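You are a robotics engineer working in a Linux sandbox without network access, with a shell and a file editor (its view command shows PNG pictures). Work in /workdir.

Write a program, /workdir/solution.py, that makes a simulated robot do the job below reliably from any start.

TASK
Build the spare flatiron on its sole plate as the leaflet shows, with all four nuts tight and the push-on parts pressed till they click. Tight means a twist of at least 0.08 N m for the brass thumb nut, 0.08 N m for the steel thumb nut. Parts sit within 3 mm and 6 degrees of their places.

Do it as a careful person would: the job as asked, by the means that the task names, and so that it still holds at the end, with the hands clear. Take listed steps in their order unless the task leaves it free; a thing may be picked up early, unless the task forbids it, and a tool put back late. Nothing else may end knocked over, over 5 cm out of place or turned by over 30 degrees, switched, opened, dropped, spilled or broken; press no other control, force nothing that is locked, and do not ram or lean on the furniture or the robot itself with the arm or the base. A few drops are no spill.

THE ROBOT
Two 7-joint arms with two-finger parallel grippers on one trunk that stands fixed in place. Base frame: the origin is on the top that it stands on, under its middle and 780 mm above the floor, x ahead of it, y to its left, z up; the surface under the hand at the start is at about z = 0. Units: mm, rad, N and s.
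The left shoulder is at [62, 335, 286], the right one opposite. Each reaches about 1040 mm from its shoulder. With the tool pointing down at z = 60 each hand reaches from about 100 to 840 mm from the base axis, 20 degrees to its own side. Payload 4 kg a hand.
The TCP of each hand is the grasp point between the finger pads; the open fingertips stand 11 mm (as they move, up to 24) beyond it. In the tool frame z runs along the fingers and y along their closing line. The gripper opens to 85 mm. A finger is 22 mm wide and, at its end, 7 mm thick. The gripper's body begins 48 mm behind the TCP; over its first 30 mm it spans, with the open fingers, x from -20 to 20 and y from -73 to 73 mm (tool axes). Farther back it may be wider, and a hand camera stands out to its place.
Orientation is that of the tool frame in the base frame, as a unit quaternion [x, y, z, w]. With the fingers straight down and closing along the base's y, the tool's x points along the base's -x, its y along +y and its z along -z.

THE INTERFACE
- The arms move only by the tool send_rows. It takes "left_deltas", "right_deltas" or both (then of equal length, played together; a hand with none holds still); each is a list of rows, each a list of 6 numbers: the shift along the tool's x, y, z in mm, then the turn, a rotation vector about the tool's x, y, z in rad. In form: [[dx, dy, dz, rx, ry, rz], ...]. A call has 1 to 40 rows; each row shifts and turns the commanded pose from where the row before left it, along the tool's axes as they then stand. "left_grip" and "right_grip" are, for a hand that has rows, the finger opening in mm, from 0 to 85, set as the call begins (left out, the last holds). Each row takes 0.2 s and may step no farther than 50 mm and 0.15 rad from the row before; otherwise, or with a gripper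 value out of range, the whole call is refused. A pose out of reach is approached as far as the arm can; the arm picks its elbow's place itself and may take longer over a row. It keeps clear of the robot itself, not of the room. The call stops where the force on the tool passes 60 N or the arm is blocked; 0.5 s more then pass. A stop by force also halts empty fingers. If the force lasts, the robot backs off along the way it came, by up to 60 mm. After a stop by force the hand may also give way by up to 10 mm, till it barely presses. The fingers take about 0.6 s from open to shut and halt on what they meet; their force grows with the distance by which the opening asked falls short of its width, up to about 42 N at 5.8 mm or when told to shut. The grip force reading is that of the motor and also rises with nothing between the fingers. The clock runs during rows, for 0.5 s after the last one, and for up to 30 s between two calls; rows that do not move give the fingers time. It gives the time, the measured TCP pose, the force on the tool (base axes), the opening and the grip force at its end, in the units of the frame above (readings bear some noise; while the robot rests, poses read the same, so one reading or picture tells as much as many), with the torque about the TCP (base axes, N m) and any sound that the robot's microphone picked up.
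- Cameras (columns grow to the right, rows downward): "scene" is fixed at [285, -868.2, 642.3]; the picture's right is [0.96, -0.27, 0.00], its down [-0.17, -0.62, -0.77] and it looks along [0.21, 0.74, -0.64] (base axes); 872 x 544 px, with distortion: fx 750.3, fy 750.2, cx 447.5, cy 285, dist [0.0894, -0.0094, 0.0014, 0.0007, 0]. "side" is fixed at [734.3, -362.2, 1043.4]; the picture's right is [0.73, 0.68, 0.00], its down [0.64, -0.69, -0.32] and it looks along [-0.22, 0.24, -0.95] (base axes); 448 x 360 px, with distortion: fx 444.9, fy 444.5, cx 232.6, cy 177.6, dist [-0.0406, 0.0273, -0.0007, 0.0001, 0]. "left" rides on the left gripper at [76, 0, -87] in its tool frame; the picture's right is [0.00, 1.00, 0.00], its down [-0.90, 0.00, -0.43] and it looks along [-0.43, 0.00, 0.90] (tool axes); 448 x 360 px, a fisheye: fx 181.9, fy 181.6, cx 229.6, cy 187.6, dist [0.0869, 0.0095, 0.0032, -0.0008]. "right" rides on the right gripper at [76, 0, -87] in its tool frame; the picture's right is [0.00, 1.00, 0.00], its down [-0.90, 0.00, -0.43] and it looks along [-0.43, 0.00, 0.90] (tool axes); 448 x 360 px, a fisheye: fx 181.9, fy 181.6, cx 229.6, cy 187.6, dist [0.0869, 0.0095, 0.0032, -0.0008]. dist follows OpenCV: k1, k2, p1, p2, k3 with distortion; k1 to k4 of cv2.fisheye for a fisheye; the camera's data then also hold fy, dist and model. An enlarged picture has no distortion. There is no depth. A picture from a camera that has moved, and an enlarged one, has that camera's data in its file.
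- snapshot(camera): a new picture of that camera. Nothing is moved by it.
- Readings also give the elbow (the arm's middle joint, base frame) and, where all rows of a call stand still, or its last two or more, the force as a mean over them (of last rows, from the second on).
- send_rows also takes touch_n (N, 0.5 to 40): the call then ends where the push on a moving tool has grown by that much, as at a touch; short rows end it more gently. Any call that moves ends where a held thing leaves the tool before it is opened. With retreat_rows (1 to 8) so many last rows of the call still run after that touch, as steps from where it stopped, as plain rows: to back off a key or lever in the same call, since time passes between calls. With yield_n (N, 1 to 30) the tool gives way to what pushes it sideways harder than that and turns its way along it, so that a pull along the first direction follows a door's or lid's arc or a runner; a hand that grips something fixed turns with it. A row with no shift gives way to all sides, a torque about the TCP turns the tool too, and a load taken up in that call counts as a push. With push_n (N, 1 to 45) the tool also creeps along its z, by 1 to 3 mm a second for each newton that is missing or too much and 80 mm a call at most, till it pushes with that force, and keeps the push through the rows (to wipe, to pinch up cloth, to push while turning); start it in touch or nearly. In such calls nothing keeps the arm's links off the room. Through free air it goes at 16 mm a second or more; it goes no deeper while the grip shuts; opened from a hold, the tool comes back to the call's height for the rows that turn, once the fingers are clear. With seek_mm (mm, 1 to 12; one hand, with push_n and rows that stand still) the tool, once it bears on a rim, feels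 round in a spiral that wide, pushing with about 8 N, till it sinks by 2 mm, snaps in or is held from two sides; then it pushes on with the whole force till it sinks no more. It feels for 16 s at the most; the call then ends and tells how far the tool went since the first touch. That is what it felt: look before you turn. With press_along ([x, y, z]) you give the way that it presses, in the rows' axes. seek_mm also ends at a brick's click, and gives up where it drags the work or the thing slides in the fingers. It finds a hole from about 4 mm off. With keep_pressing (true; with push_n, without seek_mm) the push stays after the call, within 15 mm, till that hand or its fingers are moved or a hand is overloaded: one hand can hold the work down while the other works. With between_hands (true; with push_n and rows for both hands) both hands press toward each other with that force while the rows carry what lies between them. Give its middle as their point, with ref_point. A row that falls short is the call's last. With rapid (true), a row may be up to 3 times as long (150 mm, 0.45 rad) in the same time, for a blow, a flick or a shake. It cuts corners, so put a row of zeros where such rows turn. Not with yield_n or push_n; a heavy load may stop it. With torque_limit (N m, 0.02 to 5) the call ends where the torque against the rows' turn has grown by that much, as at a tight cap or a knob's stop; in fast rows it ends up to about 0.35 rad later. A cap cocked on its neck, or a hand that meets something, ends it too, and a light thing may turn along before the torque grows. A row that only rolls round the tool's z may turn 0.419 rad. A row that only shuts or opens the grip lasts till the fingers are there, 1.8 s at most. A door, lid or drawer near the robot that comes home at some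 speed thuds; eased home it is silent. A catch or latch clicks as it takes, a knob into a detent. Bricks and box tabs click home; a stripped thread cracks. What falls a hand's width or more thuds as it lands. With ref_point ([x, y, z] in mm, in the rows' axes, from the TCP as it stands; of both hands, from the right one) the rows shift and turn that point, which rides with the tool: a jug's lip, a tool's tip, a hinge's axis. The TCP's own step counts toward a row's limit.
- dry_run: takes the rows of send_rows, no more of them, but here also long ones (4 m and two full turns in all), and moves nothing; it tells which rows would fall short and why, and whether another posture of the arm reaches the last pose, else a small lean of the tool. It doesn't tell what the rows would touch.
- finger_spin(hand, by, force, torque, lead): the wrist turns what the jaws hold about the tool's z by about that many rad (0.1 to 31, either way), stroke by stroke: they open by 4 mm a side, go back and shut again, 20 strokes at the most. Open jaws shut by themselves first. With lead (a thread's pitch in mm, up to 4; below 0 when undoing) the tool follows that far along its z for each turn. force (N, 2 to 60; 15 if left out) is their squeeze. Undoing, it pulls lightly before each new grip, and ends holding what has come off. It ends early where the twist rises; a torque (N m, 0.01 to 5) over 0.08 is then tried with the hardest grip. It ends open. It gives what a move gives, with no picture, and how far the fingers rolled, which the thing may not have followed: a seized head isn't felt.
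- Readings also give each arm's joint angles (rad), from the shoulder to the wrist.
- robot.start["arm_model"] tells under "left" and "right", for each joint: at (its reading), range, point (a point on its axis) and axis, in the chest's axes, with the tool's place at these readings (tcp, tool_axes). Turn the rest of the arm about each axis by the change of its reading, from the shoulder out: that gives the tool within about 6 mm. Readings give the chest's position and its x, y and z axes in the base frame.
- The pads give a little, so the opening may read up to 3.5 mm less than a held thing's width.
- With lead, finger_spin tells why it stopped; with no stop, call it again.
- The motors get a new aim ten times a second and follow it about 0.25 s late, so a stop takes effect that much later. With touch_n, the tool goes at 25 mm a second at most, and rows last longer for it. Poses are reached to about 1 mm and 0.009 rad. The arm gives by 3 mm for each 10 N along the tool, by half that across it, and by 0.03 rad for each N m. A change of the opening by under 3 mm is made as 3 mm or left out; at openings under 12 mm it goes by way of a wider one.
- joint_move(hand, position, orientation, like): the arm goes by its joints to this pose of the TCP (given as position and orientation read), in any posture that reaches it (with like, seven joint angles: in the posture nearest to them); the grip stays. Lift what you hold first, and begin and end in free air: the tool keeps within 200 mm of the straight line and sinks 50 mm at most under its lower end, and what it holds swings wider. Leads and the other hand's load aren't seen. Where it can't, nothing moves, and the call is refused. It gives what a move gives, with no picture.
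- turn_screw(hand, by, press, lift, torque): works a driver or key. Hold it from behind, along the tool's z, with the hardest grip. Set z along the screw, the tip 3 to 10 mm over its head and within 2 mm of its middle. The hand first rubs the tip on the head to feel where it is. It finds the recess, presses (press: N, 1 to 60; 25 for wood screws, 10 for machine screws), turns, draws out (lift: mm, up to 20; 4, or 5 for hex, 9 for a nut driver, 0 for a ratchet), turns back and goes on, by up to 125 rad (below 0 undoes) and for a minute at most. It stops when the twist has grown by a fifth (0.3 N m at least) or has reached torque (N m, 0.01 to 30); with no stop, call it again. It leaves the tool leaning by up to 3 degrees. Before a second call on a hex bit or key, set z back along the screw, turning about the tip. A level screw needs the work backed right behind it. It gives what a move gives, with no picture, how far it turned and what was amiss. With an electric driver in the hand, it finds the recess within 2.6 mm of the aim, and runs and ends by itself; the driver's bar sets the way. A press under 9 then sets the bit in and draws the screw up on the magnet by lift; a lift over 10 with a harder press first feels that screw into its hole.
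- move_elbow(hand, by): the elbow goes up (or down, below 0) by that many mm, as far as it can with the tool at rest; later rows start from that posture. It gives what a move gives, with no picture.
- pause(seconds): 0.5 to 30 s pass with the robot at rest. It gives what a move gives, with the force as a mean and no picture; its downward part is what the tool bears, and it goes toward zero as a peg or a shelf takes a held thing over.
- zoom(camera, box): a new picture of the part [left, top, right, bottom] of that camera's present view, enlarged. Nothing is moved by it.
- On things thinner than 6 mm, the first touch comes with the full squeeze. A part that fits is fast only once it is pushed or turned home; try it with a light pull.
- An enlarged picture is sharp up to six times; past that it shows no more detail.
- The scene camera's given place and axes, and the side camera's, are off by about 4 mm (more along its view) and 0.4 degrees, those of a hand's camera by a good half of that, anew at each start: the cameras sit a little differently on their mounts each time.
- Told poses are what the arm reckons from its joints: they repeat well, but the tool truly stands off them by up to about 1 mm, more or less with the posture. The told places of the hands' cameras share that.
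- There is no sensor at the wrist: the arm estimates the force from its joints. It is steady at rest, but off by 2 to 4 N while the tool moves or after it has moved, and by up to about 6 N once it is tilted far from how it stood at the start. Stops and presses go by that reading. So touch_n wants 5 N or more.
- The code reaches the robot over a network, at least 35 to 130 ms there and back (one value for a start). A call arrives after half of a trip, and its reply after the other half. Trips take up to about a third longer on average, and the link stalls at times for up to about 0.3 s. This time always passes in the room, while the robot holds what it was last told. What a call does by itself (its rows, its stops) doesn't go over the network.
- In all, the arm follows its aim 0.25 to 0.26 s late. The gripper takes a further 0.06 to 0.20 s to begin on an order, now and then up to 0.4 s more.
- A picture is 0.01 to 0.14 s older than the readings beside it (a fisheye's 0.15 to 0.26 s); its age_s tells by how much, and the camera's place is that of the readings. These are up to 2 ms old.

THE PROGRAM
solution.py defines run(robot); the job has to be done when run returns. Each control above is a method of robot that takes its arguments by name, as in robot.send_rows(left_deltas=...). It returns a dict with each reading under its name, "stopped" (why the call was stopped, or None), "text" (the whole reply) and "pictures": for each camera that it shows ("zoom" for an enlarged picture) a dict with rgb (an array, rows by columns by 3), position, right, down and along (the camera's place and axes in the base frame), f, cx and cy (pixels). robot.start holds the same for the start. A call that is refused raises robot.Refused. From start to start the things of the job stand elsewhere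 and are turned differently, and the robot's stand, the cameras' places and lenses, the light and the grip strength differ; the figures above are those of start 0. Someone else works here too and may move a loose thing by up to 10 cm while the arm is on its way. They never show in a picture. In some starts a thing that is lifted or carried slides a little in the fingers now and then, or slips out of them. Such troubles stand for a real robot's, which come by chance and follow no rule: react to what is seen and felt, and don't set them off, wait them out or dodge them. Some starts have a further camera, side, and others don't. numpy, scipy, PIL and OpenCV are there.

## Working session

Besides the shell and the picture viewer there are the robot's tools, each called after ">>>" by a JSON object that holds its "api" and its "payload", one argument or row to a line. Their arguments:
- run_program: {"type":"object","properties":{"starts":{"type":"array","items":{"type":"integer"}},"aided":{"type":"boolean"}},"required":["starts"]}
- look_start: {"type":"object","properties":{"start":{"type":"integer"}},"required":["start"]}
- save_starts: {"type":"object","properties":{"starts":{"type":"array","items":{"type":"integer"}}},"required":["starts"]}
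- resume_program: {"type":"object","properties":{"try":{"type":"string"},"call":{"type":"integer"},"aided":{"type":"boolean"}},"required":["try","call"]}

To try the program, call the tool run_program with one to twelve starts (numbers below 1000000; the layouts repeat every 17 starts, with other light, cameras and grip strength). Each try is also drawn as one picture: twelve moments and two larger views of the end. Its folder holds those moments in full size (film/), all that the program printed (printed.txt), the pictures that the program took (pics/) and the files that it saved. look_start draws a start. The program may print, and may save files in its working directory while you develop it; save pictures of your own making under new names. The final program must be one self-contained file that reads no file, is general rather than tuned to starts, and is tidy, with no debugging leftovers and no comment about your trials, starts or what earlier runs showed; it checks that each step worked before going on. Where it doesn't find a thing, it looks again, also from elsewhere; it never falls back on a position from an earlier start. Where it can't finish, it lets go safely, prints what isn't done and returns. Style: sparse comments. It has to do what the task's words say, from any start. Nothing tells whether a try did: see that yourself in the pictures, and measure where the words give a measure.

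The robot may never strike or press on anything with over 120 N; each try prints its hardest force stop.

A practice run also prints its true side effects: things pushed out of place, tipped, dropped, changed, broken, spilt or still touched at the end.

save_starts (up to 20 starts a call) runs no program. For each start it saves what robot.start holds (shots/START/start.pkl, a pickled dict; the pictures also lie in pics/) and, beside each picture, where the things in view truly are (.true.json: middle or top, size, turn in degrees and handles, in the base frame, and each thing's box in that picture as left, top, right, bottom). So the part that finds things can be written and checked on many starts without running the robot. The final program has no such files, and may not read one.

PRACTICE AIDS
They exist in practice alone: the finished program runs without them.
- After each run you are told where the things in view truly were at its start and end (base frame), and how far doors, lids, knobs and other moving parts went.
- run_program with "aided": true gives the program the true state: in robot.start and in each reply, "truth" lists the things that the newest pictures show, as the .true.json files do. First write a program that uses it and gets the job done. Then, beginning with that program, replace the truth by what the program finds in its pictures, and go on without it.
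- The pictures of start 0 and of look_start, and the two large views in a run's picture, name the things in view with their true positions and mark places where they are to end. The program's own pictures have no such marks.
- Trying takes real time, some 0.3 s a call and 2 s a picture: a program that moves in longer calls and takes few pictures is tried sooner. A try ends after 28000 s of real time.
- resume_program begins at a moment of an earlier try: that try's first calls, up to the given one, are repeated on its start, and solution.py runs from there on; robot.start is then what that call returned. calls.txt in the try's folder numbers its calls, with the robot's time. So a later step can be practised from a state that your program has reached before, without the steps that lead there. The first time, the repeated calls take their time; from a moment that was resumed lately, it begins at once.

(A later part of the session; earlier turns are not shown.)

```bash
cd /workdir && cat src/c_view.py src/d_arm.py
```

```text
class View:
    """A picture with its camera's pose and the bodies that may hide things in it."""

    def __init__(self, picture, camera, screens=()):
        self.rgb = picture['rgb']
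        self.f, self.cx, self.cy = picture['f'], picture['cx'], picture['cy']
        self.fy, self.dist = picture.get('fy', self.f), picture.get('dist')
        self.fisheye = picture.get('model') == 'fisheye'
        self.camera, self.screens = camera, list(screens)
        self.cache = {}

    @property
    def eye(self):
        return self.camera[:3, 3]

    def project(self, points):
        q = (np.asarray(points, float) - self.eye) @ self.camera[:3, :3]
        if self.fisheye:
            r = np.maximum(np.hypot(q[..., 0], q[..., 1]), 1e-9)
            a = np.arctan2(r, q[..., 2])
            k = a * np.polyval(np.r_[self.dist[::-1], 1], a * a) / r
        else:
            k = 1 / np.maximum(q[..., 2], 1e-3)
            if self.dist is not None:
                r2 = np.minimum((q[..., 0] ** 2 + q[..., 1] ** 2) * k * k, 2)
                k = k * (1 + self.dist[0] * r2 + self.dist[1] * r2 * r2)
        return np.stack([self.cx + self.f * k * q[..., 0], self.cy + self.fy * k * q[..., 1]], -1)

    def inside(self, uv, border=3):
        h, w = self.rgb.shape[:2]
        return ((uv[..., 0] > border) & (uv[..., 0] < w - 1 - border)
                & (uv[..., 1] > border) & (uv[..., 1] < h - 1 - border))

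    def shows(self, points, screens=()):
        seen = self.inside(self.project(points))
        for shape, T, margin in self.screens + list(screens):
            back = inv(T)
            local, eye = carry(back, points[seen]), carry(back, self.eye)
            low, high = shape.bounds
            rays = local - eye
            t = np.clip(rays @ ((low + high) / 2 - eye) / np.sum(rays * rays, 1), 0, 1)
            near = np.linalg.norm(eye + t[:, None] * rays - (low + high) / 2, axis=1) < np.linalg.norm(high - low) / 2 + 2
            if near.any():
                seen[np.flatnonzero(seen)[near]] = ~shape.blocks(local[near], eye, margin)
        return seen

    def grain(self, point):
        """Millimetres per pixel at the point."""
        ray = point - self.eye
        slant = 1 if self.fisheye else max(unit(ray) @ self.camera[:3, 2], 0.3) ** 1.5
        return np.linalg.norm(ray) * slant / self.f

    @staticmethod
    def pick(image, uv):
        flat = np.clip(uv.reshape(-1, 2), -9, 9000).astype(np.float32)
        n = len(flat)
        flat = np.resize(flat, (n // 512 + 1, 512, 2))
        out = cv2.remap(image, flat, None, cv2.INTER_LINEAR, borderMode=cv2.BORDER_REPLICATE)
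        return out.reshape(-1, image.shape[2])[:n].reshape(uv.shape[:-1] + (-1,))

    def tensor(self, blur):
        """Colour gradients as (xx - yy, 2 xy, xx + yy), per blur length."""
        blur = float(2 ** (np.round(2 * np.log2(np.clip(blur, 1, 8))) / 2))
        if blur not in self.cache:
            tone = cv2.GaussianBlur(self.rgb.astype(np.float32), (0, 0), blur)
            tone = cv2.transform(np.log(tone + 40), OPPONENT)
            gx, gy = (cv2.Sobel(tone, -1, a, b, scale=(blur + 0.5) / 8) for a, b in ((1, 0), (0, 1)))
            xx, yy, xy = (cv2.transform(g, np.ones((1, 3))) for g in (gx * gx, gy * gy, gx * gy))
            self.cache[blur] = cv2.merge([xx - yy, 2 * xy, xx + yy])
        return self.cache[blur]

    def across(self, points, tangents):
        """Directions across edges: in space, and as doubled angles in the picture."""
        normals = unit(np.cross(tangents, points - self.eye))
        t = unit(self.project(points + 0.1 * tangents) - self.project(points))
        return normals, np.c_[t[:, 1] ** 2 - t[:, 0] ** 2, -2 * t[:, 0] * t[:, 1]]

    def feel(self, points, tangents, reach):
        """For each edge point: its normal, the way to the best edge along it, and its strength."""
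        normals, double = self.across(points, tangents)
        grain = self.grain(points.mean(0))
        blur = max(1.0, reach / grain / 9)
        step = blur * grain * 0.7
        k = int(np.ceil(reach / step)) + 1
        s = np.arange(-k, k + 1) * step
        t = self.pick(self.tensor(blur), self.project(points[:, None] + s[:, None] * normals[:, None]))
        aligned = np.sum(t[..., :2] * double[:, None], -1)
        g = np.sqrt(np.maximum(aligned + t[..., 2], 0))
        strength = (np.maximum(aligned, 0) / (t[..., 2] + FAINT ** 2))[:, 1:-1]
        strength = strength * ((g[:, 1:-1] >= g[:, :-2]) & (g[:, 1:-1] > g[:, 2:]))
        merit = strength * np.exp(-(s[1:-1] / reach) ** 2) * (g[:, 1:-1] + 1e-6) ** 0.25
        i, j = np.arange(len(points)), merit.argmax(1)
        a, b, c = g[i, j], g[i, j + 1], g[i, j + 2]
        fine = np.clip((a - c) / np.minimum(a - 2 * b + c, -1e-9) / 2, -0.5, 0.5)
        return normals, s[j + 1] + fine * step, strength[i, j]


OPPONENT = np.array([[0.33, 0.34, 0.33], [1.0, -1.0, 0.0], [0.45, 0.45, -0.9]], np.float32)
FAINT = 0.02


def visible_edges(shape, T, view, screens=(), most=400):
    k = shape.contour(carry(inv(T), view.eye))
    k = k[view.shows(carry(T, shape.edges[k, :3]), screens)]
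    k = k[np.linspace(0, len(k) - 1, min(most, len(k))).astype(int)]
    e = shape.edges[k]
    return carry(T, e[:, :3]), e[:, 3:6] @ T[:3, :3].T, k


def edge_gaps(shape, T, views, reach, screens):
    """Visible edge points, their normals, the gaps to the pictures' edges, and weights."""
    rows = [np.zeros((0, 9))]
    for view in views:
        points, tangents, k = visible_edges(shape, T, view, screens)
        if len(points) > 3:
            grain = view.grain(points.mean(0))
            span = max(reach, 2.5 * grain)
            normals, gaps, strength = view.feel(points, tangents, span)
            weight = strength * np.maximum(0, 1 - (gaps / span / 1.2) ** 2) ** 2
            rows.append(np.c_[points, normals, gaps, weight, shape.edges[k, 13] / (0.15 ** 2 + grain ** 2) / 4])
    rows = np.vstack(rows)
    return rows[:, :3], rows[:, 3:6], rows[:, 6], rows[:, 7], rows[:, 8]


def fit(shape, T, views, reaches, spread, axes=np.eye(3), screens=(), pivot=None, start=None):
    """The pose near T at which the shape's edges meet the pictures'; spread is T's doubt in shift and turn."""
    pivot = np.mean(shape.bounds, 0) if pivot is None else pivot
    prior, now = 1 / np.square(spread), T if start is None else start
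    for reach in reaches:
        points, normals, gaps, weight, worth = edge_gaps(shape, now, views, reach, screens)
        centre = carry(now, pivot)
        J = np.c_[normals @ axes, np.cross(points - centre, normals) @ axes]
        gone = np.r_[(centre - carry(T, pivot)) @ axes, rotvec(now[:3, :3] @ T[:3, :3].T) @ axes]
        d = np.zeros(6)
        for _ in range(4):
            w = weight * worth / (1 + ((gaps - J @ d) / (reach / 3)) ** 2) / max(1, reach)
            d = np.linalg.solve(J.T @ (J * w[:, None]) + np.diag(prior), J.T @ (w * gaps) - prior * gone)
        R = turn(axes @ d[3:]) @ now[:3, :3]
        now = pose(R, centre + axes @ d[:3] - R @ pivot)
    return now


def support(shape, T, views, screens=(), reach=0.5):
    """The share of the shape's visible edges that the pictures bear out."""
    _, _, _, weight, worth = edge_gaps(shape, T, views, reach, screens)
    return float(weight @ worth / worth.sum()) if len(weight) > 10 else 0.0


PITCH = np.arctan2(0.4307, 0.9025)
MOUNT = pose(np.array([Y, [-np.cos(PITCH), 0, -np.sin(PITCH)], [-np.sin(PITCH), 0, np.cos(PITCH)]]).T, (75.7, 0, -86.8))
PAD_HALF, PAD_THICK, PAD_LENGTH = 11.0, 6.6, 37.5
SWIVELS = rad(np.arange(-60, 61, 15))


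class Trouble(Exception):
    pass


def tip(width):
    """How far the fingertips stand beyond the TCP at this opening."""
    return 11 + np.sqrt(57.27 ** 2 - (width / 2 - 5.78) ** 2) - np.sqrt(57.27 ** 2 - 36.72 ** 2)


@lru_cache(None)
def pads(width):
    """The pads' edges, as the hand's camera sees them."""
    a, r, half = np.linspace(0, np.pi / 2, 5), 4.7, 10.92
    corner = np.c_[half - r + r * np.cos(a), r * np.sin(a) - r]
    outline = np.vstack([[[-half, -PAD_LENGTH], [half, -PAD_LENGTH]], corner, corner[::-1] * [-1, 1]])
    at, inner = pose(turn(X, np.pi / 2), (0, 0, tip(width))), width / 2 + 0.15
    shape = Shape(0.7).prism(outline, -inner - 6.55, -inner, at=at).prism(outline, inner, inner + 6.55, at=at)
    y, z = np.abs(shape.edges[:, 1]), shape.edges[:, 2] - tip(width)
    shape.edges = shape.edges[(z > -30) & ((y < inner + 6.4) | (z > -7))]
    return shape


@lru_cache(None)
def finger_screen(width):
    shape, end = Shape(50), tip(width)
    for side in (1, -1):
        shape.prism(oblong(11, 3.3, 0.1, 1) + [0, side * (width / 2 + 3.3)], end - 38, end)
        shape.prism(oblong(7.5, 4, 0.1, 1) + [0, side * (width / 2 + 10)], end - 38, end - 6)
        shape.prism(oblong(17, 16, 0.1, 1) + [0, side * (width / 2 + 16)], -80, end - 37)
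    return shape.prism(oblong(20, 35, 0.1, 1), -85, -47)


@lru_cache(None)
def gripper_balls(width, shut):
    """Balls (x, y, z, r) that fill the hand at an opening, with the fingers as long as they get at `shut`."""
    h, end = width / 2, tip(width)
    balls = [(x, h + y, tip(shut) - z, 0) for x in np.linspace(-PAD_HALF, PAD_HALF, 5) for y in (0, PAD_THICK)
             for z in (0, 5, 11, 19, 28, 37)]
    balls += [(x, h + 11, end - z, 2.7) for x in (-5, 0, 5) for z in (8.5, 16, 24, 32)]
    heel, pivot = np.array([h + 25.7, end - 51]), np.array([30.6, -83.1])
    knuckle = pivot + 0.556 * turn(Z, rad(-56))[:2, :2] @ (heel - pivot)
    toe, root = np.array([h + 7.8, end - 44.7]), np.array([12.7, -76.6])
    for side in (1, -1):
        balls += [(side * 7, *(heel + t * (knuckle - heel)), 7) for t in (0, 0.33, 0.66, 1)]
        balls += [(side * x, *(toe + t * (root - toe)), 6.5) for t, x in ((0, 8.5), (0.2, 9), (0.4, 13), (0.7, 13))]
        balls += [(side * 4, *(toe + heel) / 2, 7)]
    balls += [(0, 18, -60, 12), (0, 22, -85, 20), (62, 25, -150, 28)]
    balls += [(x, -y, z, r) for x, y, z, r in balls]
    balls += [(0, 0, -60, 12), (-44, 0, -94, 19), (-44, 0, -108, 19), (81, 0, -98, 22), (0, 0, -130, 42)]
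    return np.array(balls + [(0, 0, z, 46) for z in range(-170, -320, -35)])


def zyz(R, bend):
    """Angles about z, y and z that make up R; bend picks the sign of the middle one."""
    return (np.arctan2(bend * R[..., 1, 2], bend * R[..., 0, 2]), bend * np.arccos(np.clip(R[..., 2, 2], -1, 1)),
            np.arctan2(bend * R[..., 2, 1], -bend * R[..., 2, 0]))


class Rig:
    """The robot's calls and its latest readings."""

    def __init__(self, robot):
        self.robot, self.now = robot, robot.start
        self.arms = [Arm(self, side) for side in ('right', 'left')]

    def call(self, name, **args):
        reply = getattr(self.robot, name)(**args)
        trace(name, args, reply)  #dev
        if 'left_position' in reply:
            self.now = reply
        return reply


class Arm:
    def __init__(self, rig, side):
        self.rig, self.side = rig, side
        start, model = rig.now, rig.now['arm_model'][side]
        joints = np.array(model['point'])
        self.chest = np.array(start['chest axes']).T
        self.shoulder = start['chest position'] + self.chest @ [*joints[0, :2], joints[1, 2]]
        links = np.diff([*joints[1::2], model['tcp']], axis=0)
        self.upper, self.fore, self.hand = np.linalg.norm(links, axis=1)
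        self.senses = np.ones(7)
        self.senses[::2] = np.sign(np.sum(np.array(model['axis'])[::2] * [Z, *links], 1))
        self.limits = np.array(model['range'])
        self.aim, self.mount, self.lens = self.pose, MOUNT, start['pictures'][side]

    def reading(self, name):
        return np.array(self.rig.now[f'{self.side}_{name}'])

    @property
    def pose(self):
        return pose(Rotation.from_quat(self.reading('orientation')).as_matrix(), self.reading('position'))

    @property
    def width(self):
        return float(self.reading('width'))

    def solve(self, poses, swivels=SWIVELS):
        """For each pose, swivel and wrist bend: joint angles, their room to the limits, and the elbow and wrist."""
        R = (self.chest.T @ poses[:, :3, :3])[:, None]
        wrist = ((poses[:, :3, 3] - self.shoulder) @ self.chest)[:, None] - self.hand * R[..., 2]
        d = np.linalg.norm(wrist, axis=-1, keepdims=True)
        line = wrist / d
        across = unit(np.cross(Z, line))
        along = np.minimum((self.upper ** 2 - self.fore ** 2 + d * d) / (2 * d), self.upper - 0.01)
        s = np.asarray(swivels)[..., None]
        elbow = along * line + np.sqrt(self.upper ** 2 - along ** 2) * (np.cos(s) * np.cross(line, across) + np.sin(s) * across)
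        u, f = unit(elbow), unit(wrist - elbow)
        n = unit(np.cross(u, f))
        upper, fore = (np.stack([np.cross(n, v), n, v], -1) for v in (u, f))
        a1, a2, a3 = zyz(upper, np.where(upper[..., 2, 0] < 0, 1, -1))
        a4 = np.arccos(np.clip(np.sum(u * f, -1), -1, 1))
        rest = np.swapaxes(fore, -1, -2) @ R @ turn(Z, np.pi)
        q = np.concatenate([np.stack([a1, a2, a3, a4, a5, a6, a7], -1) * self.senses
                            for a5, a6, a7 in (zyz(rest, 1), zyz(rest, -1))], 1)
        room = np.minimum(q - self.limits[:, 0], self.limits[:, 1] - q).min(-1)
        room = np.minimum(room, np.tile(a4, 2) - 0.2)
        room = np.where(d[..., 0] < self.upper + self.fore, room, -1)
        elbow, wrist = (np.tile(np.broadcast_to(v, u.shape), (1, 2, 1)) @ self.chest.T + self.shoulder for v in (elbow, wrist))
        return q, room, elbow, wrist

    def rows(self, poses, step):
        rows, A = [], self.aim
        for B in poses:
            w, d = rotvec(A[:3, :3].T @ B[:3, :3]), B[:3, 3] - A[:3, 3]
            n = max(1, int(np.ceil(max(np.linalg.norm(d) / step, np.linalg.norm(w) / 0.145) - 1e-6)))
            rows += [[*map(float, d @ A[:3, :3] @ turn(w * i / n) / n), *map(float, w / n)] for i in range(n)]
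            A = B
        return rows

    def can_follow(self, poses):
        """Whether the arm, as it stands, can go along these poses."""
        poses = [poses[i] for i in np.unique(np.linspace(0, len(poses) - 1, 14).round().astype(int))]
        rows, A = [], self.aim
        for B in poses:
            rows.append([*map(float, (B[:3, 3] - A[:3, 3]) @ A[:3, :3]), *map(float, rotvec(A[:3, :3].T @ B[:3, :3]))])
            A = B
        return 'short' not in self.rig.call('dry_run', **{f'{self.side}_deltas': rows})['text']

    def move(self, *poses, grip=None, step=45.0, still=0, **options):
        rows = self.rows(poses, step) + [[0.0] * 6] * still
        if grip is not None:
            options[f'{self.side}_grip'] = float(np.clip(grip, 0, 85))
        pieces = int(np.ceil(len(rows) / 40))
        for k in range(pieces):
            piece = rows[k * len(rows) // pieces:(k + 1) * len(rows) // pieces]
            reply = self.rig.call('send_rows', **{f'{self.side}_deltas': piece}, **options)
            if reply['stopped']:
                break
        self.aim = poses[-1] if poses else self.aim
        self.follow(reply['stopped'] or 'push_n' in options)
        return reply

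    def follow(self, lost=False):
        """Keep the reckoning of the commanded pose in step with the readings."""
        now = self.pose
        distance, twist = apart(self.aim, now)
        share = 1 if lost or distance > 2 or twist > 0.03 else 0.3
        self.aim = moved(self.aim, share * (now - self.aim)[:3, 3], share * rotvec(now[:3, :3] @ self.aim[:3, :3].T))

    def grip(self, width):
        return self.move(grip=width, still=1)

    def swing_to(self, T, like):
        try:
            self.rig.call('joint_move', hand=self.side, position=[*map(float, T[:3, 3])], like=[*map(float, like)],
                          orientation=[*map(float, Rotation.from_matrix(T[:3, :3]).as_quat())])
        except self.rig.robot.Refused:
            return False
        self.aim = T
        self.follow()
        return apart(T, self.pose)[0] < 10

    def look(self, point, radius):
        """An enlarged picture of what lies round the point, or None if it is out of view."""
        lens = View(self.lens, self.pose @ self.mount)
        middle, half = lens.project(point), max(radius / lens.grain(point), 16)
        if not lens.inside(middle, 8) or angle(point - lens.eye, lens.camera[:3, 2]) > 1.05:
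            return None
        box = np.clip(np.r_[middle - half, middle + half], 0, np.tile(lens.rgb.shape[1::-1], 2))
        picture = self.rig.call('zoom', camera=self.side, box=[int(round(b)) for b in box])['pictures']['zoom']
        axes = np.array([picture[k] for k in ('right', 'down', 'along')]).T
        tool = pose(Rotation.from_matrix(axes @ MOUNT[:3, :3].T).as_matrix(), self.reading('position'))
        view = View(picture, tool @ self.mount, [(finger_screen(round(self.width)), tool, 0.6)])
        view.tool = tool
        return view

    def calibrate(self):
        """Finds where the camera sits on the hand, from pictures of the fingers."""
        shots = []
        for width in (85, 55, 25):
            self.move(grip=width, still=5)
            for side in (1, -1):
                view = self.look(carry(self.pose, [0, side * (width / 2 + 3), tip(width) - 12]), 24)
                view.screens = []
                shots.append((view, pads(width)))
        gone = np.zeros(6)
        for reach in (4, 3, 2.5, 2, 1.5, 1, 0.7, 0.5, 0.4, 0.3):
            mount = moved(MOUNT, gone[:3], gone[3:])
            found = []
            for view, shape in shots:
                view.camera = mount
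                found.append(edge_gaps(shape, np.eye(4), [view], reach, ()))
            points, normals, gaps, weight, worth = map(np.concatenate, zip(*found))
            J = -np.c_[normals, np.cross(points - mount[:3, 3], normals)]
            prior, d = 1 / np.r_[[5.0] * 3, [0.004 if reach < 1.2 else 1e-4] * 3] ** 2, np.zeros(6)
            for _ in range(4):
                w = weight * worth / (1 + ((gaps - J @ d) / (reach / 3)) ** 2)
                d = np.linalg.solve(J.T @ (J * w[:, None]) + np.diag(prior), J.T @ (w * gaps) - prior * gone)
            gone += d
        self.mount = moved(MOUNT, gone[:3], gone[3:])
        say('calibration', self.side, gone[:3], np.degrees(gone[3:]), weight.mean())  #dev
        return weight.mean() > 0.3
```

```bash
cd /workdir && cat src/e_plan.py; cat dev/lib.py dev/truth.py dev/t_plan.py dev/show.py dev/sheet.py
```

```text
PITCHES = rad(np.array([0, 12, -12, 23, -23, 33, -33, 39, -39, 45, -45, 51, -51, 56, -56]))
HEADINGS = rad(np.arange(0, 360, 15))
SLACK, GAP = 10, 1.0


def lifted(T, height):
    return moved(T, (0, 0, height))


def backed(T, distance):
    return T @ shift(0, 0, -distance)


def between(A, B, long_way, step):
    """Poses from A to B with the hand's lean and heading changing evenly."""
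    leans = [swing(-Z, T[:3, 2]) for T in (A, B)]
    a, b = (heading(S.T @ T[:3, 0]) for S, T in zip(leans, (A, B)))
    d = wrap(b - a)
    d -= long_way * np.copysign(2 * np.pi, d)
    u, v = map(rotvec, leans)
    n = int(max(np.linalg.norm((B - A)[:3, 3]) / step, (abs(d) + np.linalg.norm(v - u)) / 0.135)) + 1
    return np.array([pose(turn(u + t * (v - u)) @ downward(a + t * d), (A + t * (B - A))[:3, 3])
                     for t in np.linspace(0, 1, n + 1)])


def arch(heights):
    """The lowest concave line over these heights."""
    out, k = np.array(heights, float), np.arange(len(heights))
    for i in k:
        for j in k[i + 2:]:
            out[i:j] = np.maximum(out[i:j], np.interp(k[i:j], [i, j], [heights[i], heights[j]]))
    return out


class Grasp:
    def __init__(self, body, hold, T, merit):
        self.body, self.hold, self.merit = body, hold, merit
        self.inner = inv(body.pose) @ T
        self.opening = min(hold.width + SLACK, 85)
        self.arm = self.goal = None

    @property
    def pose(self):
        return self.body.pose @ self.inner

    @property
    def sink(self):
        """How far the fingertips reach below the part's base."""
        ends = [(x, y * self.hold.width / 2, tip(self.hold.width)) for x in (PAD_HALF, -PAD_HALF) for y in (1, -1)]
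        return -carry(self.inner, ends)[:, 2].min()


class World:
    """The board, all that is known to stand on or round it, and the ways between."""

    def __init__(self, arms, T, half):
        self.arms, self.half, self.bodies = arms, np.array(half), []
        self.board = Body(Kind('board', Shape(4).prism(oblong(*half, 1, 1), -BOARD_THICKNESS, 0, 'wood'), []), T)
        hx, hy = half
        behind = Shape(500).loft([ring(oblong(260, 150, 1, 1) + [0, hy + 175], -9),
                                  ring(oblong(260, 90, 1, 1) + [0, hy + 235], 310)])
        behind.prism(oblong(150, hy + 200, 1, 1) + [hx + 220, 200], -9, 110)
        behind.prism(oblong(200, 150, 1, 1) + [hx - 50, hy + 220], -9, 110)
        self.behind = Body(Kind('surroundings', behind, []), T)
        post = Kind('arm base', Shape(500).lathe([(58, 0), (58, 340)], n=12), [])
        self.posts = [Body(post, shift(*arm.shoulder[:2], 0)) for arm in arms]

    def floor(self, points, margin=1.2):
        local = carry(inv(self.board.pose), points)
        top = self.board.pose[2, 3]
        return np.where((np.abs(local[..., :2]) < self.half + margin).all(-1), top, top - BOARD_THICKNESS)

    def clearance(self, poses, balls, skip=(), cap=8.0, bodies=None):
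        """For each pose, how far the balls that ride with it stay from everything."""
        points = carry_all(poses, balls[:, :3]) if balls.ndim == 2 else balls[..., :3]
        radii = np.broadcast_to(balls[..., 3], points.shape[:2])
        gaps = np.full(radii.shape, float(cap))
        for body in [self.board, self.behind, *self.posts, *self.bodies] if bodies is None else bodies:
            if body in skip:
                continue
            if body is self.board:
                gaps = np.minimum(gaps, points[..., 2] - radii - body.pose[2, 3] + BOARD_THICKNESS)
            corners = carry(body.pose, body.shape.corners)
            near = points[..., 2] - radii < corners[:, 2].max() + cap
            for k in (0, 1):
                near &= (points[..., k] + radii > corners[:, k].min() - cap) & (points[..., k] - radii < corners[:, k].max() + cap)
            if near.any():
                gaps[near] = np.minimum(gaps[near], body.shape.distance(carry(inv(body.pose), points[near])) - radii[near])
        return gaps.min(1)

    def postures(self, arm, poses):
        """The best joint angles for each pose, and their merit (below 0: none will do)."""
        q, room, elbow, wrist = arm.solve(poses)
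        merit = np.minimum(room, 0.55) + 0.45 - 0.22 * np.abs(np.tile(SWIVELS, 2)) - 0.12 * (q[..., 5] < 0)
        merit -= np.maximum(0, 0.3 - np.abs(q[..., 5]))
        good = room > 0.09
        links = [wrist[good] + t * (elbow - wrist)[good] for t in (0.2, 0.45, 0.7, 1)] + [(elbow[good] + arm.shoulder) / 2]
        balls = np.concatenate([np.stack(links, 1), np.full((good.sum(), 5, 1), 65.0)], -1)
        good[good] = (self.clearance(None, balls, bodies=[self.behind]) > 0) & (balls[..., 2].min(1) > 170)
        merit = np.where(good, np.maximum(merit, 0.01), -1)
        i, k = np.arange(len(poses)), merit.argmax(1)
        return q[i, k], merit[i, k]

    def route(self, arm, goal, balls, skip, step):
        """Paths from the hand to the goal, as low as is safe, the likelier first."""
        options = []
        for long_way in (0, 1):
            path = between(arm.aim, goal, long_way, step)
            room = arm.solve(path, SWIVELS[3:6])[1]
            room = room[:, :3] if arm.reading('joint angles')[5] > 0 else room[:, 3:]
            q7 = arm.solve(path, [0.0])[0][:, 0, 6]
            jumps = np.abs(np.diff(q7)).max() > 2
            options.append((jumps + (room.max(1).min() < 0.05) + 0.5 * long_way, path))
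        for _, path in sorted(options, key=lambda o: o[0]):
            raises = np.r_[0:100:10, 100:260:25]
            grid = np.array([lifted(T, h) for T in path for h in raises])
            tight = self.clearance(grid, balls, skip, 15).reshape(len(path), -1) < 14
            need = np.where(tight, np.r_[raises[1:], raises[-1]], 0).max(1)
            need = np.maximum(need, np.maximum(np.r_[need[1:], 0], np.r_[0, need[:-1]]))
            over = [lifted(T, h) for T, h in zip(path, arch(need))]
            yield over[:1] * (2 if need[0] else 0) + over[1:] + ([over[-1], goal] if need[-1] else [])

    def grasps(self, body, wanted, shallow):
        """Ways to pinch the body; wanted(hold, lean) picks by the angle between the hand and the part's axis."""
        R, found = body.pose[:3, :3], []
        for hold in body.kind.holds:
            if hold.line is None:
                level = unit(np.cross(Z, R[:, 2])) if body.tilt > 0.05 else unit(np.cross(R[:, 2], X))
                lines = [turn(R[:, 2], a) @ level for a in HEADINGS]
            else:
                lines = [R @ hold.line, -R @ hold.line]
            for line in lines:
                if abs(line[2]) > 0.55:
                    continue
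                down = unit(line * line[2] - Z)
                ways = [turn(line, a) @ down for a in PITCHES]
                if abs(line @ R[:, 2]) < 0.01 and body.tilt < 0.7:
                    ways = [-R[:, 2]] + [w for w in ways if angle(w, -R[:, 2]) > 0.05]
                for way in ways:
                    if wanted(hold, angle(way, -R[:, 2])):
                        found += self.pad_places(body, hold, np.c_[np.cross(line, way), line, way], shallow)
        return found

    def pad_places(self, body, hold, R, shallow):
        """For a hand turned to R, the best depth at each offset along the pads' width."""
        middle = carry(body.pose, hold.middle)
        x, _, z = ((carry(body.pose, hold.patch) - middle) @ R).T
        s, e = np.meshgrid(np.arange(-12, 12.1, 2), np.arange(-2, 14.1, 0.5), indexing='ij')
        inside = (np.abs(x - s[..., None]) < PAD_HALF - 0.4) & (z < e[..., None] - 0.2)
        n = np.maximum(inside.sum(-1), 1)
        mx, mz = inside @ x / n, inside @ z / n
        cover = np.sqrt(12 * np.maximum(inside @ (x * x + z * z) / n - mx * mx - mz * mz, 0))
        bite = np.minimum(e - mz, PAD_HALF - np.abs(mx - s))
        ends = [(a, side * (hold.width / 2 + b), 0) for a in (-PAD_HALF, 0, PAD_HALF) for side in (1, -1)
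                for b in (0, SLACK / 2, SLACK / 2 + PAD_THICK)]
        ends = middle + (np.stack([s, 0 * s, e], -1)[..., None, :] + ends) @ R.T
        sink = -carry(inv(body.pose), ends)[..., 2].min(-1)
        good = (ends[..., 2] - self.floor(ends) > GAP).all(-1) & (cover > 3.5) & (bite > 1.1)
        merit = np.minimum(cover, 16) / 4 + np.minimum(bite, 5) / 1.5 - np.abs(s) / 15 - e / 50
        merit = np.where(good, merit - shallow * np.maximum(sink + GAP, 0), -99)
        return [Grasp(body, hold, pose(R, middle + R @ [s[i, j], 0, e[i, j] - tip(hold.width)]), merit[i, j])
                for i, j in enumerate(merit.argmax(1)) if merit[i, j] > 0]

    def rate(self, arm, poses, grasp, skip=(), lift=0.0):
        """The merit of standing at each pose with the fingers parted (-99: not possible)."""
        merit = self.postures(arm, poses)[1]
        good = merit > 0
        above = np.array([lifted(T, lift) if lift else backed(T, 45) for T in poses[good]]).reshape(-1, 4, 4)
        merit[good] = np.minimum(merit[good], self.postures(arm, above)[1])
        good = merit > 0
        balls = gripper_balls(grasp.opening, grasp.hold.width)
        free = np.zeros(len(poses))
        ground = self.clearance(poses[good], balls, bodies=[self.board])
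        body = self.clearance(poses[good], balls[balls[:, 3] > 5], bodies=[self.board]) - 2
        free[good] = np.min([self.clearance(poses[good], balls, [self.board, *skip], 5), body, np.where(ground > 0.5, 5, 0)], 0)
        return np.where(good & (free > 0.6), 4 * merit + 2 * np.sqrt(np.maximum(free, 0)), -99)

    def choose(self, grasps, goals, active, lift):
        """The best of the grasps, with an arm and one of goals(grasp), a list of (pose of the part, bonus)."""
        options = []
        for arm in self.arms:
            for hold in {g.hold for g in grasps}:
                same = [g for g in grasps if g.hold is hold]
                poses = np.array([g.pose for g in same])
                for g, T, merit in zip(same, poses, self.rate(arm, poses, same[0])):
                    if merit > 0:
                        ease = (arm is active) * (1.2 - 0.35 * apart(arm.aim, T)[1]) - 1.2 * angle(T[:3, 2], -Z)
                        options.append((g.merit + merit + ease, arm, g))
        best, seen = (-50, None), {}
        for merit, arm, g in sorted(options, key=lambda o: -o[0]):
            if merit + 8.5 < best[0] or len(seen) > 150:
                break
            flat = pose(turn(Z, -heading(g.inner[:3, 1]))) if g.body.kind.turns == 0 else np.eye(4)
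            key = arm.side, (flat @ g.inner).round(1).tobytes()
            if key not in seen:
                places, bonus = goals(g, flat)
                merits = self.rate(arm, places @ g.inner, g, [g.body], lift) + bonus if len(places) else [-99]
                seen[key] = np.max(merits), places[np.argmax(merits)] @ inv(flat) if len(places) else None
            if merit + seen[key][0] > best[0]:
                best = merit + seen[key][0], (g, arm, seen[key][1] @ flat)
        if best[1] is None:
            return None
        g, g.arm, g.goal = best[1]
        return g
import sys,pickle,glob,time,json
import numpy as np
def say(*a): print(*[np.round(x,2) if isinstance(x,(np.ndarray,float,np.floating)) else x for x in a])
def trace(*a): pass
def show(*a,**k): pass
for f in sorted(glob.glob('/workdir/src/[a-y]_*.py')): exec(compile(open(f).read(),f,'exec'))
sys.path.insert(0,'/workdir/dev')
from sheet import sheet
np.set_printoptions(suppress=True,linewidth=200,precision=2)
class Fake:
    Refused=KeyError
    def __init__(s,n): s.start=pickle.load(open(f'/workdir/shots/{n}/start.pkl','rb'))
TRUE_KINDS = {'element': ELEMENT, 'plate': PLATE, 'spacer': SPACER, 'thermostat': THERMOSTAT, 'block': BLOCK, 'cover': COVER,
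              'deck': DECK, 'spindle': SPINDLE, 'fuse': FUSE, 'knob': KNOB, 'handle': HANDLE, 'bulb': BULB}
def true_kind(t):
    w = t['name'].split()
    return (BRASS if w[0] == 'brass' else STEEL) if w[-1] == 'nut' else TRUE_KINDS.get(w[-1])
def true_poses(t):
    k = true_kind(t)
    out = []
    for sign in ((1, -1) if t['tilt'] > 3 else (1,)):
        R = turn(Z, rad(t['yaw'])) @ turn(X, sign * rad(t['tilt']))
        out.append(pose(R, np.array(t['centre']) - R @ k.middle))
    return k, out
def shot_truth(n):
    T = {}
    for f in glob.glob(f'/workdir/shots/{n}/pics/*.true.json'):
        t = json.load(open(f))
        for x in (t if isinstance(t, list) else t['things']): T[(x['name'], tuple(x['centre']))] = x
    return list(T.values())
def true_world(rig, things):
    el = [t for t in things if 'element' in t['name']][0]
    o = np.array(el['centre']) - [244, -152, 18]; o[2] = 0
    I = pose(turn(Z, rad(45)), np.array([477, -25, 16]) + o)
    world = World(rig.arms, I @ shift(0, -27.5, -7), (375, 162.5))
    sole, jig = Body(SOLE, I), Body(JIG, I)
    world.bodies = [sole, jig]
    for t in things:
        k, Ts = true_poses(t)
        if 3 < t['tilt'] < 60:
            p = carry(inv(world.board.pose), t['centre']); a = int(np.argmax(np.abs(p[:2]) - world.half))
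            out = world.board.pose[:3, a] * np.sign(p[a]); R = turn(np.cross(Z, out), rad(t['tilt'])) @ turn(Z, rad(t['yaw']))
            Ts = [pose(R, np.array(t['centre']) - R @ k.middle)]
        b = Body(k, Ts[-1]); b.guesses = Ts; world.bodies.append(b)
    if things and [t for t in things if t['centre'] == [749, -26, 22]]:
        R = swing(Z, turn(Z, rad(-2.2)) @ [8.9, 26, 0]); world.bodies.append(Body(CAP, pose(R, (790.1, 144.9, 18.5))))
        R = swing(Z, [34.4, -12, 0]); world.bodies.append(Body(SLEEVE, pose(R, (791.5, 98.6, 17))))
        h = [b for b in world.bodies if b.kind is HANDLE][0]; h.pose = h.guesses[0]
    B = Builder(rig, world, sole); B.fixed.append(jig)
    return B
exec(open('/workdir/dev/lib.py').read()); exec(open('/workdir/dev/truth.py').read())
for n in map(int,sys.argv[1:]):
    rig=Rig(Fake(n)); B=true_world(rig,shot_truth(n)); print('layout',n)
    for name,step in LEAFLET.items():
        bs=[b for b in B.world.bodies if b.kind is step.kind and b not in B.fixed]
        if not bs: continue
        body=bs[0]; line=f'  {name:16s}'
        for k in range(4):
            t=time.time(); g,direct=B.plan(step,body); dt=time.time()-t
            if g is None: line+=' NO GRASP'; break
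            G=g.goal@g.inner
            line+=f" | {'seat' if direct else 'move'} {g.arm.side[0]} w{g.hold.width:.0f} m{g.merit:.1f} tilt {np.degrees(angle(g.pose[:3,2],-Z)):.0f}->{np.degrees(angle(G[:3,2],-Z)):.0f} x@{np.degrees(heading(G[:3,0]))-45:.0f} z@{np.degrees(heading(G[:3,2]))-45:.0f} sink {g.sink:.1f} {dt:.1f}s"
            B.active=g.arm; g.arm.aim=G
            if direct: break
            body.pose=resting(body.kind,g.goal[:3,:3],np.r_[carry(g.goal,body.kind.middle)[:2],9])
        body.pose=B.seat_of(step); B.built[name]=body; B.fixed.append(body)
        print(line)
import pickle,cv2,sys,numpy as np
sys.path.insert(0,'/workdir/dev')
from sheet import sheet
def show(L,idx,cols,scale,out='/workdir/pics/s.png'):
    def lab(i):
        im=L[i]['pic']['rgb'][...,::-1].copy(); cv2.putText(im,f"{i} f{L[i]['pic']['f']:.0f}",(3,16),0,0.6,(255,255,0),1); return im
    sheet([lab(i) for i in idx],out,cols,scale)
if __name__=='__main__':
    L=pickle.load(open(sys.argv[1],'rb'))
    show(L,eval(sys.argv[4]),int(sys.argv[2]),float(sys.argv[3]))
import sys,cv2,numpy as np
def sheet(files,out,cols=3,scale=1.0,label=True):
    ims=[cv2.imread(f) if isinstance(f,str) else f for f in files]
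    ims=[cv2.resize(i,None,fx=scale,fy=scale,interpolation=cv2.INTER_AREA if scale<1 else cv2.INTER_CUBIC) for i in ims]
    h=max(i.shape[0] for i in ims);w=max(i.shape[1] for i in ims)
    rows=(len(ims)+cols-1)//cols
    W=np.zeros((h*rows,w*cols,3),np.uint8)
    for k,i in enumerate(ims):
        y,x=(k//cols)*h,(k%cols)*w
        W[y:y+i.shape[0],x:x+i.shape[1]]=i
        if label and isinstance(files[k],str): cv2.putText(W,files[k].split('/')[-1][:-4],(x+3,y+13),0,0.45,(255,255,0),1)
    cv2.imwrite(out,W)
if __name__=='__main__':
    sheet(sys.argv[4:],sys.argv[1],int(sys.argv[2]),float(sys.argv[3]))
```

```bash
cd /workdir && cat src/g_job.py; ls pics; ls shots/0 shots/0/pics
```

```text
def at_rest(kind, R):
    """The nearest way for the part to rest on something level."""
    up = R[2]
    if kind.turns == 0 and abs(up[2]) < 0.75:
        face = unit(up * [1, 1, 0])
    else:
        face = np.eye(3)[np.abs(up).argmax()] * np.sign(up[np.abs(up).argmax()])
    return swing(R @ face, Z) @ R


def resting(kind, R, place):
    """The pose with this turn that has the part's middle over the place and its underside on it."""
    return pose(R, np.r_[place[:2] - (R @ kind.middle)[:2], place[2] - (kind.shape.corners @ R[2]).min()])


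class Builder:
    def __init__(self, rig, world, sole):
        self.rig, self.world, self.sole = rig, world, sole
        self.active, self.built, self.fixed = None, {}, [sole]

    def screens(self, *but):
        return [(b.shape, b.pose, 0.3) for b in self.world.bodies if b not in but]

    def park(self, arm):
        side = np.sign(arm.shoulder[1])
        T = pose(downward(side * 0.4), arm.shoulder + [300, side * 130, 45])
        if apart(arm.aim, T)[0] > 20:
            self.travel(arm, T)

    def take_over(self, arm):
        if arm is not self.active:
            for other in self.rig.arms:
                if other is not arm:
                    self.park(other)
            self.active = arm

    def travel(self, arm, goal, grasp=None, grip=None, still=0):
        """Takes the hand to the goal, over whatever lies between."""
        width = max(arm.width, grip or 0)
        balls, skip = gripper_balls(5 * round(width / 5), 5 * round(min(arm.width, grip or 85) / 5)), []
        if grasp:
            corners = carry(inv(grasp.inner), grasp.body.shape.corners)
            corners = corners[np.linspace(0, len(corners) - 1, min(len(corners), 70)).astype(int)]
            balls, skip = np.vstack([balls, np.c_[corners, np.ones(len(corners))]]), [grasp.body]
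        posture = self.world.postures(arm, goal[None])[0][0]
        change = np.abs(posture - arm.reading('joint angles'))
        if abs(posture[1]) < 0.3:
            change[:3] *= 0.4
        step = 30 if grasp else 45
        if grasp or change.max() < 1.0:
            for path in self.world.route(arm, goal, balls, skip, step):
                if arm.can_follow(path):
                    return self.go(arm, *path, grip=grip, step=step, still=still)
        height = 60 + max(carry(b.pose, b.shape.corners)[:, 2].max() for b in self.world.bodies if b not in skip)
        start, end = (lifted(T, max(0, height - (carry(T, balls[:, :3])[:, 2] - balls[:, 3]).min())) for T in (arm.aim, goal))
        if start[2, 3] > arm.aim[2, 3] or grip is not None:
            self.go(arm, start, grip=grip, step=step)
        if not arm.swing_to(end, posture):
            raise Trouble('the arm found no way')
        self.go(arm, goal, step=step, still=still)

    def go(self, arm, *poses, **options):
        reply = arm.move(*poses, **options)
        if reply['stopped'] or apart(arm.pose, poses[-1])[0] > 6:
            raise Trouble(reply['stopped'] or 'the hand fell short')

    def vantage(self, arm, hover, offsets, balls, skip=()):
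        """Of the poses at these offsets (hand's axes) from the hover, those that the hand can take."""
        poses = np.array([lifted(T, max(0, hover[2, 3] - T[2, 3])) for T in (hover @ shift(*o) for o in offsets)])
        halfway = np.array([moved(T, (hover - T)[:3, 3] / 2) for T in poses])
        free = np.minimum(*(self.world.clearance(p, balls, skip) for p in (poses, halfway)))
        return poses[(self.world.postures(arm, poses)[1] > 0) & (free > 3)]

    def observe(self, arm, kind, T):
        if kind.radius < 40:
            spots = [(kind.middle, kind.radius + 7)]
        else:
            spots = [((x, 0, kind.size[2] * (0.5 if kind is HANDLE else 1)), 46 if kind is HANDLE else 40) for x in (48, -52)]
        return [view for view in (arm.look(carry(T, p), r) for p, r in spots) if view]

    # Planning

    def seat_of(self, step):
        return (self.built[step.host] if step.host else self.sole).pose @ step.seat

    def plan_seat(self, step, body):
        kind = body.kind
        straight = kind.turns or kind.fit == 'screw' or body.tilt < 0.7

        def wanted(hold, lean):
            return hold is kind.holds[0] and (lean < 0.01 if straight else 0.6 < lean < 1.6)

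        def goals(grasp, flat):
            spins = [0, np.pi][:kind.turns] or HEADINGS
            places = np.array([self.seat_of(step) @ pose(turn(Z, a)) @ flat for a in spins])
            bonus = 0
            if kind.fit == 'screw':
                balls = gripper_balls(grasp.opening, grasp.hold.width)
                bonus = np.min([self.world.clearance(places @ pose(turn(Z, a)) @ grasp.inner, balls, [body], 4)
                                for a in (-0.75, -0.4, 0.4, 0.75)], 0)
            return places, bonus

        grasps = [g for g in self.world.grasps(body, wanted, 9) if g.sink < 0.05 - GAP]
        return self.world.choose(grasps, goals, self.active, step.rise + 12)

    def spots(self, body):
        """Free places on the board, well within reach."""
        world = self.world
        hx, hy = world.half - 45 - 0.4 * body.kind.radius
        places = carry(world.board.pose, [(x, y, 0) for x in np.arange(-hx, hx, 20) for y in np.arange(-hy, hy, 20)])
        free = np.min([b.shape.distance(carry(inv(b.pose), places + [0, 0, 6])) for b in world.bodies if b is not body], 0)
        away = np.linalg.norm(places - self.sole.pose[:3, 3], axis=1)
        merit = np.minimum(free - body.kind.radius, 45) - away / 12
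        chosen = []
        for k in np.argsort(-merit):
            if free[k] > min(body.kind.radius + 15, 45) and all(np.linalg.norm(places[k] - c) > 70 for c in chosen):
                chosen.append(places[k])
                if len(chosen) == 4:
                    break
        return chosen

    def plan_move(self, body, stand):
        """A grasp and a free place to put the part down: upright, or as it lies now but handier."""
        kind, spots = body.kind, self.spots(body)
        R = np.eye(3) if stand else at_rest(kind, body.pose[:3, :3])
        places = np.array([resting(kind, turn(Z, a) @ R, p) for p in spots for a in HEADINGS[::2]])
        bonus = np.repeat(-0.2 * np.arange(len(spots)), 12)
        outline = np.c_[kind.shape.corners[::5], np.zeros(len(kind.shape.corners[::5]))]
        bonus = np.where(self.world.clearance(places, outline, bodies=[b for b in self.world.bodies if b is not body], cap=20) > 12, bonus, -99)
        if abs(R[2, 2]) < 0.5:
            tops = places[:, :3, 2]
            hands = np.array([pose(np.c_[np.cross(np.cross(Z, t), -unit(t + Z)), np.cross(Z, t), -unit(t + Z)], T[:3, 3])
                              for t, T in zip(tops, places)])
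            bonus += 5 * np.max([self.world.postures(arm, hands @ pose(turn(Z, a)))[1]
                                 for arm in self.rig.arms for a in (0, np.pi)], 0) - 5

        def wanted(hold, lean):
            if stand:
                return lean < 1.0 and (hold.line is None or hold.line[2] == 0)
            return hold.line is None or abs(hold.line @ R[2]) < 0.1

        def goals(grasp, flat):
            here = places
            if kind.turns == 0 and grasp.hold.line is None:
                line = places[0][:3, :3] @ grasp.inner[:3, 1]
                roll = np.arctan2(-line[2], np.cross(places[0][:3, 2], line)[2])
                here = places @ (flat if R[2, 2] > 0.5 else pose(turn(Z, wrap(2 * roll) / 2)))
            ends = [(x, y * grasp.hold.width / 2, tip(grasp.hold.width)) for x in (PAD_HALF, -PAD_HALF) for y in (1, -1)]
            drop = max(0, spots[0][2] + GAP - carry(here[0] @ grasp.inner, ends)[:, 2].min())
            return np.array([lifted(T, drop) for T in here]), bonus - 0.1 * drop

        grasps = self.world.grasps(body, wanted, 0.5 if stand else 0)
        return self.world.choose(grasps, goals, self.active, 30) if spots else None

    def plan(self, step, body):
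        """The next grasp, and whether it takes the part to its seat."""
        kind = body.kind
        flipped = body.pose @ pose(turn(X, np.pi), (0, 0, kind.size[2]))
        if kind.reversible and body.tilt > np.pi / 2:
            body.pose, flipped = flipped, body.pose
        grasp = self.plan_seat(step, body)
        if grasp:
            return grasp, True
        if body.tilt > 0.7:
            grasp = self.plan_move(body, True)
            if not grasp and kind.reversible:
                body.pose = flipped
                grasp = self.plan_move(body, True)
        return grasp or self.plan_move(body, False), False

    # Picking

    def measure(self, grasp):
        """Brings the hand over the part and fits its pose anew; tells whether it is still there."""
        arm, body = grasp.arm, grasp.body
        hover = self.hover(grasp)
        balls = gripper_balls(grasp.opening, grasp.opening)
        aside = self.vantage(arm, hover, [(-55, 0, -10), (0, 50, -10), (0, -50, -10), (0, 0, -60)], balls)
        self.take_over(arm)
        views = []
        for T in [*aside[:1], hover]:
            if views:
                self.go(arm, T, still=3)
            else:
                self.travel(arm, T, grip=grasp.opening, still=3)
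            views += self.observe(arm, body.kind, body.pose)
        screens = self.screens(body)
        fits = [fit(body.shape, T, views, (4, 3, 2, 1.5, 1, 0.7, 0.5, 0.5), [4, 4, 1.5, 0.02, 0.02, 0.1], screens=screens)
                for T in getattr(body, 'guesses', [body.pose])]
        scores = [support(body.shape, T, views, screens) for T in fits]
        T = fits[int(np.argmax(scores))]
        say('measure', body.kind.name, (carry(T, body.kind.middle) - body.middle), np.degrees(rotvec(T[:3, :3] @ body.pose[:3, :3].T)), np.array(scores))  #dev
        show('pick ' + body.kind.name, views, [(body, T)])  #dev
        level = at_rest(body.kind, T[:3, :3])
        if apart(pose(level), pose(T[:3, :3]))[1] < 0.035:
            T = pose(level, carry(T, body.kind.middle) - level @ body.kind.middle)
        body.pose = T
        body.guesses = [T]
        return max(scores) > 0.25

    def hover(self, grasp):
        depth = (carry(inv(grasp.inner), grasp.body.shape.corners)[:, 2]).min()
        return backed(grasp.pose, np.clip(tip(grasp.hold.width) - depth + 14, 30, 65))

    def pick(self, grasp):
        arm, body, hold = grasp.arm, grasp.body, grasp.hold
        self.go(arm, self.hover(grasp), backed(grasp.pose, 25), grip=grasp.opening)
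        arm.move(grasp.pose, step=5, touch_n=8)
        if apart(arm.pose, grasp.pose)[0] > 2:
            raise Trouble('the fingers met something')
        arm.grip(0)
        say('grip', arm.width, arm.reading('finger_force'), arm.reading('contact_force'), (inv(grasp.pose) @ arm.pose)[:3, 3])  #dev
        if abs(arm.width - hold.width) > 4:
            raise Trouble('the fingers did not close on the part')
        held = inv(arm.pose) @ body.pose
        line = held[:3, :3] @ hold.line if hold.line is not None else unit(Y - held[:3, 2] * held[1, 2])
        R = swing(line * np.sign(line[1]), Y) @ held[:3, :3]
        grasp.inner = inv(pose(R, carry(held, hold.middle) * [1, 0, 1] - R @ hold.middle))

    def check_hold(self, grasp, views):
        """Fits the part's pose in the hand."""
        for view in views:
            view.camera, view.screens = grasp.arm.mount, [(view.screens[0][0], np.eye(4), 0.6)]
        body, was = grasp.body, inv(grasp.inner)
        T = fit(body.shape, was, views, (2, 1.5, 1, 0.7, 0.5, 0.5), [0.6, 0.3, 0.4, 0.006, 0.02, 0.006], pivot=grasp.hold.middle)
        free = fit(body.shape, was, views, (3, 2, 1.5, 1, 0.7, 0.5, 0.5), [5, 2, 5, 0.1, 0.2, 0.1], pivot=grasp.hold.middle)  #dev
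        for F in (T, free): say('held', carry(F, grasp.hold.middle) - carry(was, grasp.hold.middle), np.degrees(rotvec(F[:3, :3] @ was[:3, :3].T)), support(body.shape, F, views), grasp.arm.width)  #dev
        show('held ' + body.kind.name, views, [(body, T)])  #dev
        grasp.inner = inv(T)

    def let_go(self, grasp):
        arm = grasp.arm
        grasp.body.pose = arm.pose @ inv(grasp.inner)
        arm.move(grip=grasp.opening, still=2)
        self.go(arm, self.hover(grasp), still=3)

    def put_down(self, grasp):
        arm, body = grasp.arm, grasp.body
        self.travel(arm, lifted(grasp.goal, 15) @ grasp.inner, grasp, still=3)
        self.check_hold(grasp, self.observe(arm, body.kind, arm.pose @ inv(grasp.inner)))
        arm.move(lifted(grasp.goal, -3) @ grasp.inner, step=3, touch_n=6)
        self.let_go(grasp)
        body.pose = resting(body.kind, at_rest(body.kind, body.pose[:3, :3]), np.r_[body.middle[:2], self.world.board.pose[2, 3]])
        body.guesses = [body.pose]

    # Seating

    def aim_at_pins(self, step, grasp, spin):
        """Looks at the pins from both sides and fits the pose of the part that bears them."""
        arm, body = grasp.arm, grasp.body
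        host = self.built[step.host] if step.host else self.sole
        hover = lifted(self.seat_of(step) @ spin, step.rise + 12) @ grasp.inner
        out = 28 + (body.kind.size[1] if body.kind.radius > 40 else grasp.hold.width) * 0.65
        offsets = [(0, out, 0), (0, -out, 0), (-out, 0, 0), (0, out, -30), (0, -out, -30), (0, 0, -50)]
        places = self.vantage(arm, hover, offsets, gripper_balls(grasp.opening, grasp.hold.width), [body])[:2]
        views = []
        for T in sorted(places, key=lambda T: apart(T, arm.aim)[0]):
            if views:
                self.go(arm, T, step=30, still=3)
            else:
                self.travel(arm, T, grasp, still=3)
            pins = carry(host.pose, step.pins - [0, 0, 4])
            if np.linalg.norm(pins[0] - pins[-1]) < 40:
                pins = [pins.mean(0)]
            for view in filter(None, (arm.look(p, 16 if len(step.pins) == len(pins) else 26) for p in pins)):
                view.screens.append((body.shape, view.tool @ inv(grasp.inner), 1.0))
                views.append(view)
        screens = self.screens(host, body)
        yaw = 0.01 if len(step.pins) > 1 else 1e-4
        T = fit(host.shape, host.pose, views, (2.5, 2, 1.5, 1, 0.7, 0.5, 0.4), [1.5, 1.5, 0.7, 1e-4, 1e-4, yaw],
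                screens=screens, pivot=step.pins.mean(0))
        say('pins', carry(T, step.pins.mean(0)) - carry(host.pose, step.pins.mean(0)), np.degrees(rotvec(T[:3, :3] @ host.pose[:3, :3].T)), support(host.shape, T, views, screens))  #dev
        show('pins ' + body.kind.name, views, [(host, T)], screens)  #dev
        change = T @ inv(host.pose)
        for other in self.fixed:
            other.pose = change @ other.pose

    def offset(self, step, grasp):
        """Where the held part's base is, from its seat."""
        return (grasp.arm.pose @ inv(grasp.inner) - self.seat_of(step))[:3, 3]

    def seat(self, name, step, grasp):
        arm, body = grasp.arm, grasp.body
        spin = pose((inv(self.seat_of(step)) @ grasp.goal)[:3, :3])
        self.aim_at_pins(step, grasp, spin)
        self.go(arm, lifted(self.seat_of(step) @ spin, step.rise + 8) @ grasp.inner, step=30, still=3)
        self.check_hold(grasp, self.observe(arm, body.kind, arm.pose @ inv(grasp.inner)))
        home = self.seat_of(step) @ spin
        self.go(arm, lifted(home, step.rise + 3) @ grasp.inner, step=4)
        say('over', self.offset(step, grasp), arm.reading('contact_force'))  #dev
        arm.move(lifted(home, -4) @ grasp.inner, step=4, touch_n=6)
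        say('touch', self.offset(step, grasp), arm.reading('contact_force'))  #dev
        experiment(self, step, grasp, home)  #dev
        self.let_go(grasp)
        views = self.observe(arm, body.kind, body.pose)
        screens = self.screens(body)
        T = fit(body.shape, body.pose, views, (2, 1.5, 1, 0.7, 0.5), [0.4, 0.4, 2, 0.02, 0.02, 0.02], screens=screens)
        say('seated', (T - home)[:3, 3], np.degrees(rotvec(T[:3, :3] @ home[:3, :3].T)), support(body.shape, T, views, screens))  #dev
        show('seated ' + body.kind.name, views, [(body, T)], screens)  #dev
        body.pose = pose(home[:3, :3], T[:3, 3])
        self.built[name] = body
        self.fixed.append(body)

    def build(self, name):
        step = LEAFLET[name]
        body = min((b for b in self.world.bodies if b.kind is step.kind and b not in self.fixed), key=lambda b: b.tilt)
        for _ in range(4):
            fresh = False
            while True:
                grasp, direct = self.plan(step, body)
                if grasp is None:
                    raise Trouble('no grasp')
                distance, twist = apart(grasp.arm.aim, self.hover(grasp))
                if fresh and distance < 25 and twist < 0.4:
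                    break
                fresh = self.measure(grasp)
                if not fresh:
                    raise Trouble('not there')
            say('plan', name, direct, grasp.arm.side, 'tool', grasp.pose[:3, 2], 'inner', grasp.inner[:3, 3], 'goal', (grasp.goal @ grasp.inner)[:3, [0, 2]].T.ravel())  #dev
            self.pick(grasp)
            if direct:
                return self.seat(name, step, grasp)
            self.put_down(grasp)
        raise Trouble('no way to the seat')
leaflet.png
leaflet_a.png
leaflet_b.png
leaflet_c.png
s.png
s2.png
scenes0.png
scenes1.png
scenes2.png
shots/0:
pics
start.pkl

shots/0/pics:
000_left.json
000_left.png
000_left.true.json
000_right.json
000_right.png
000_right.true.json
000_scene.json
000_scene.png
000_scene.true.json
000_side.json
000_side.png
000_side.true.json
```

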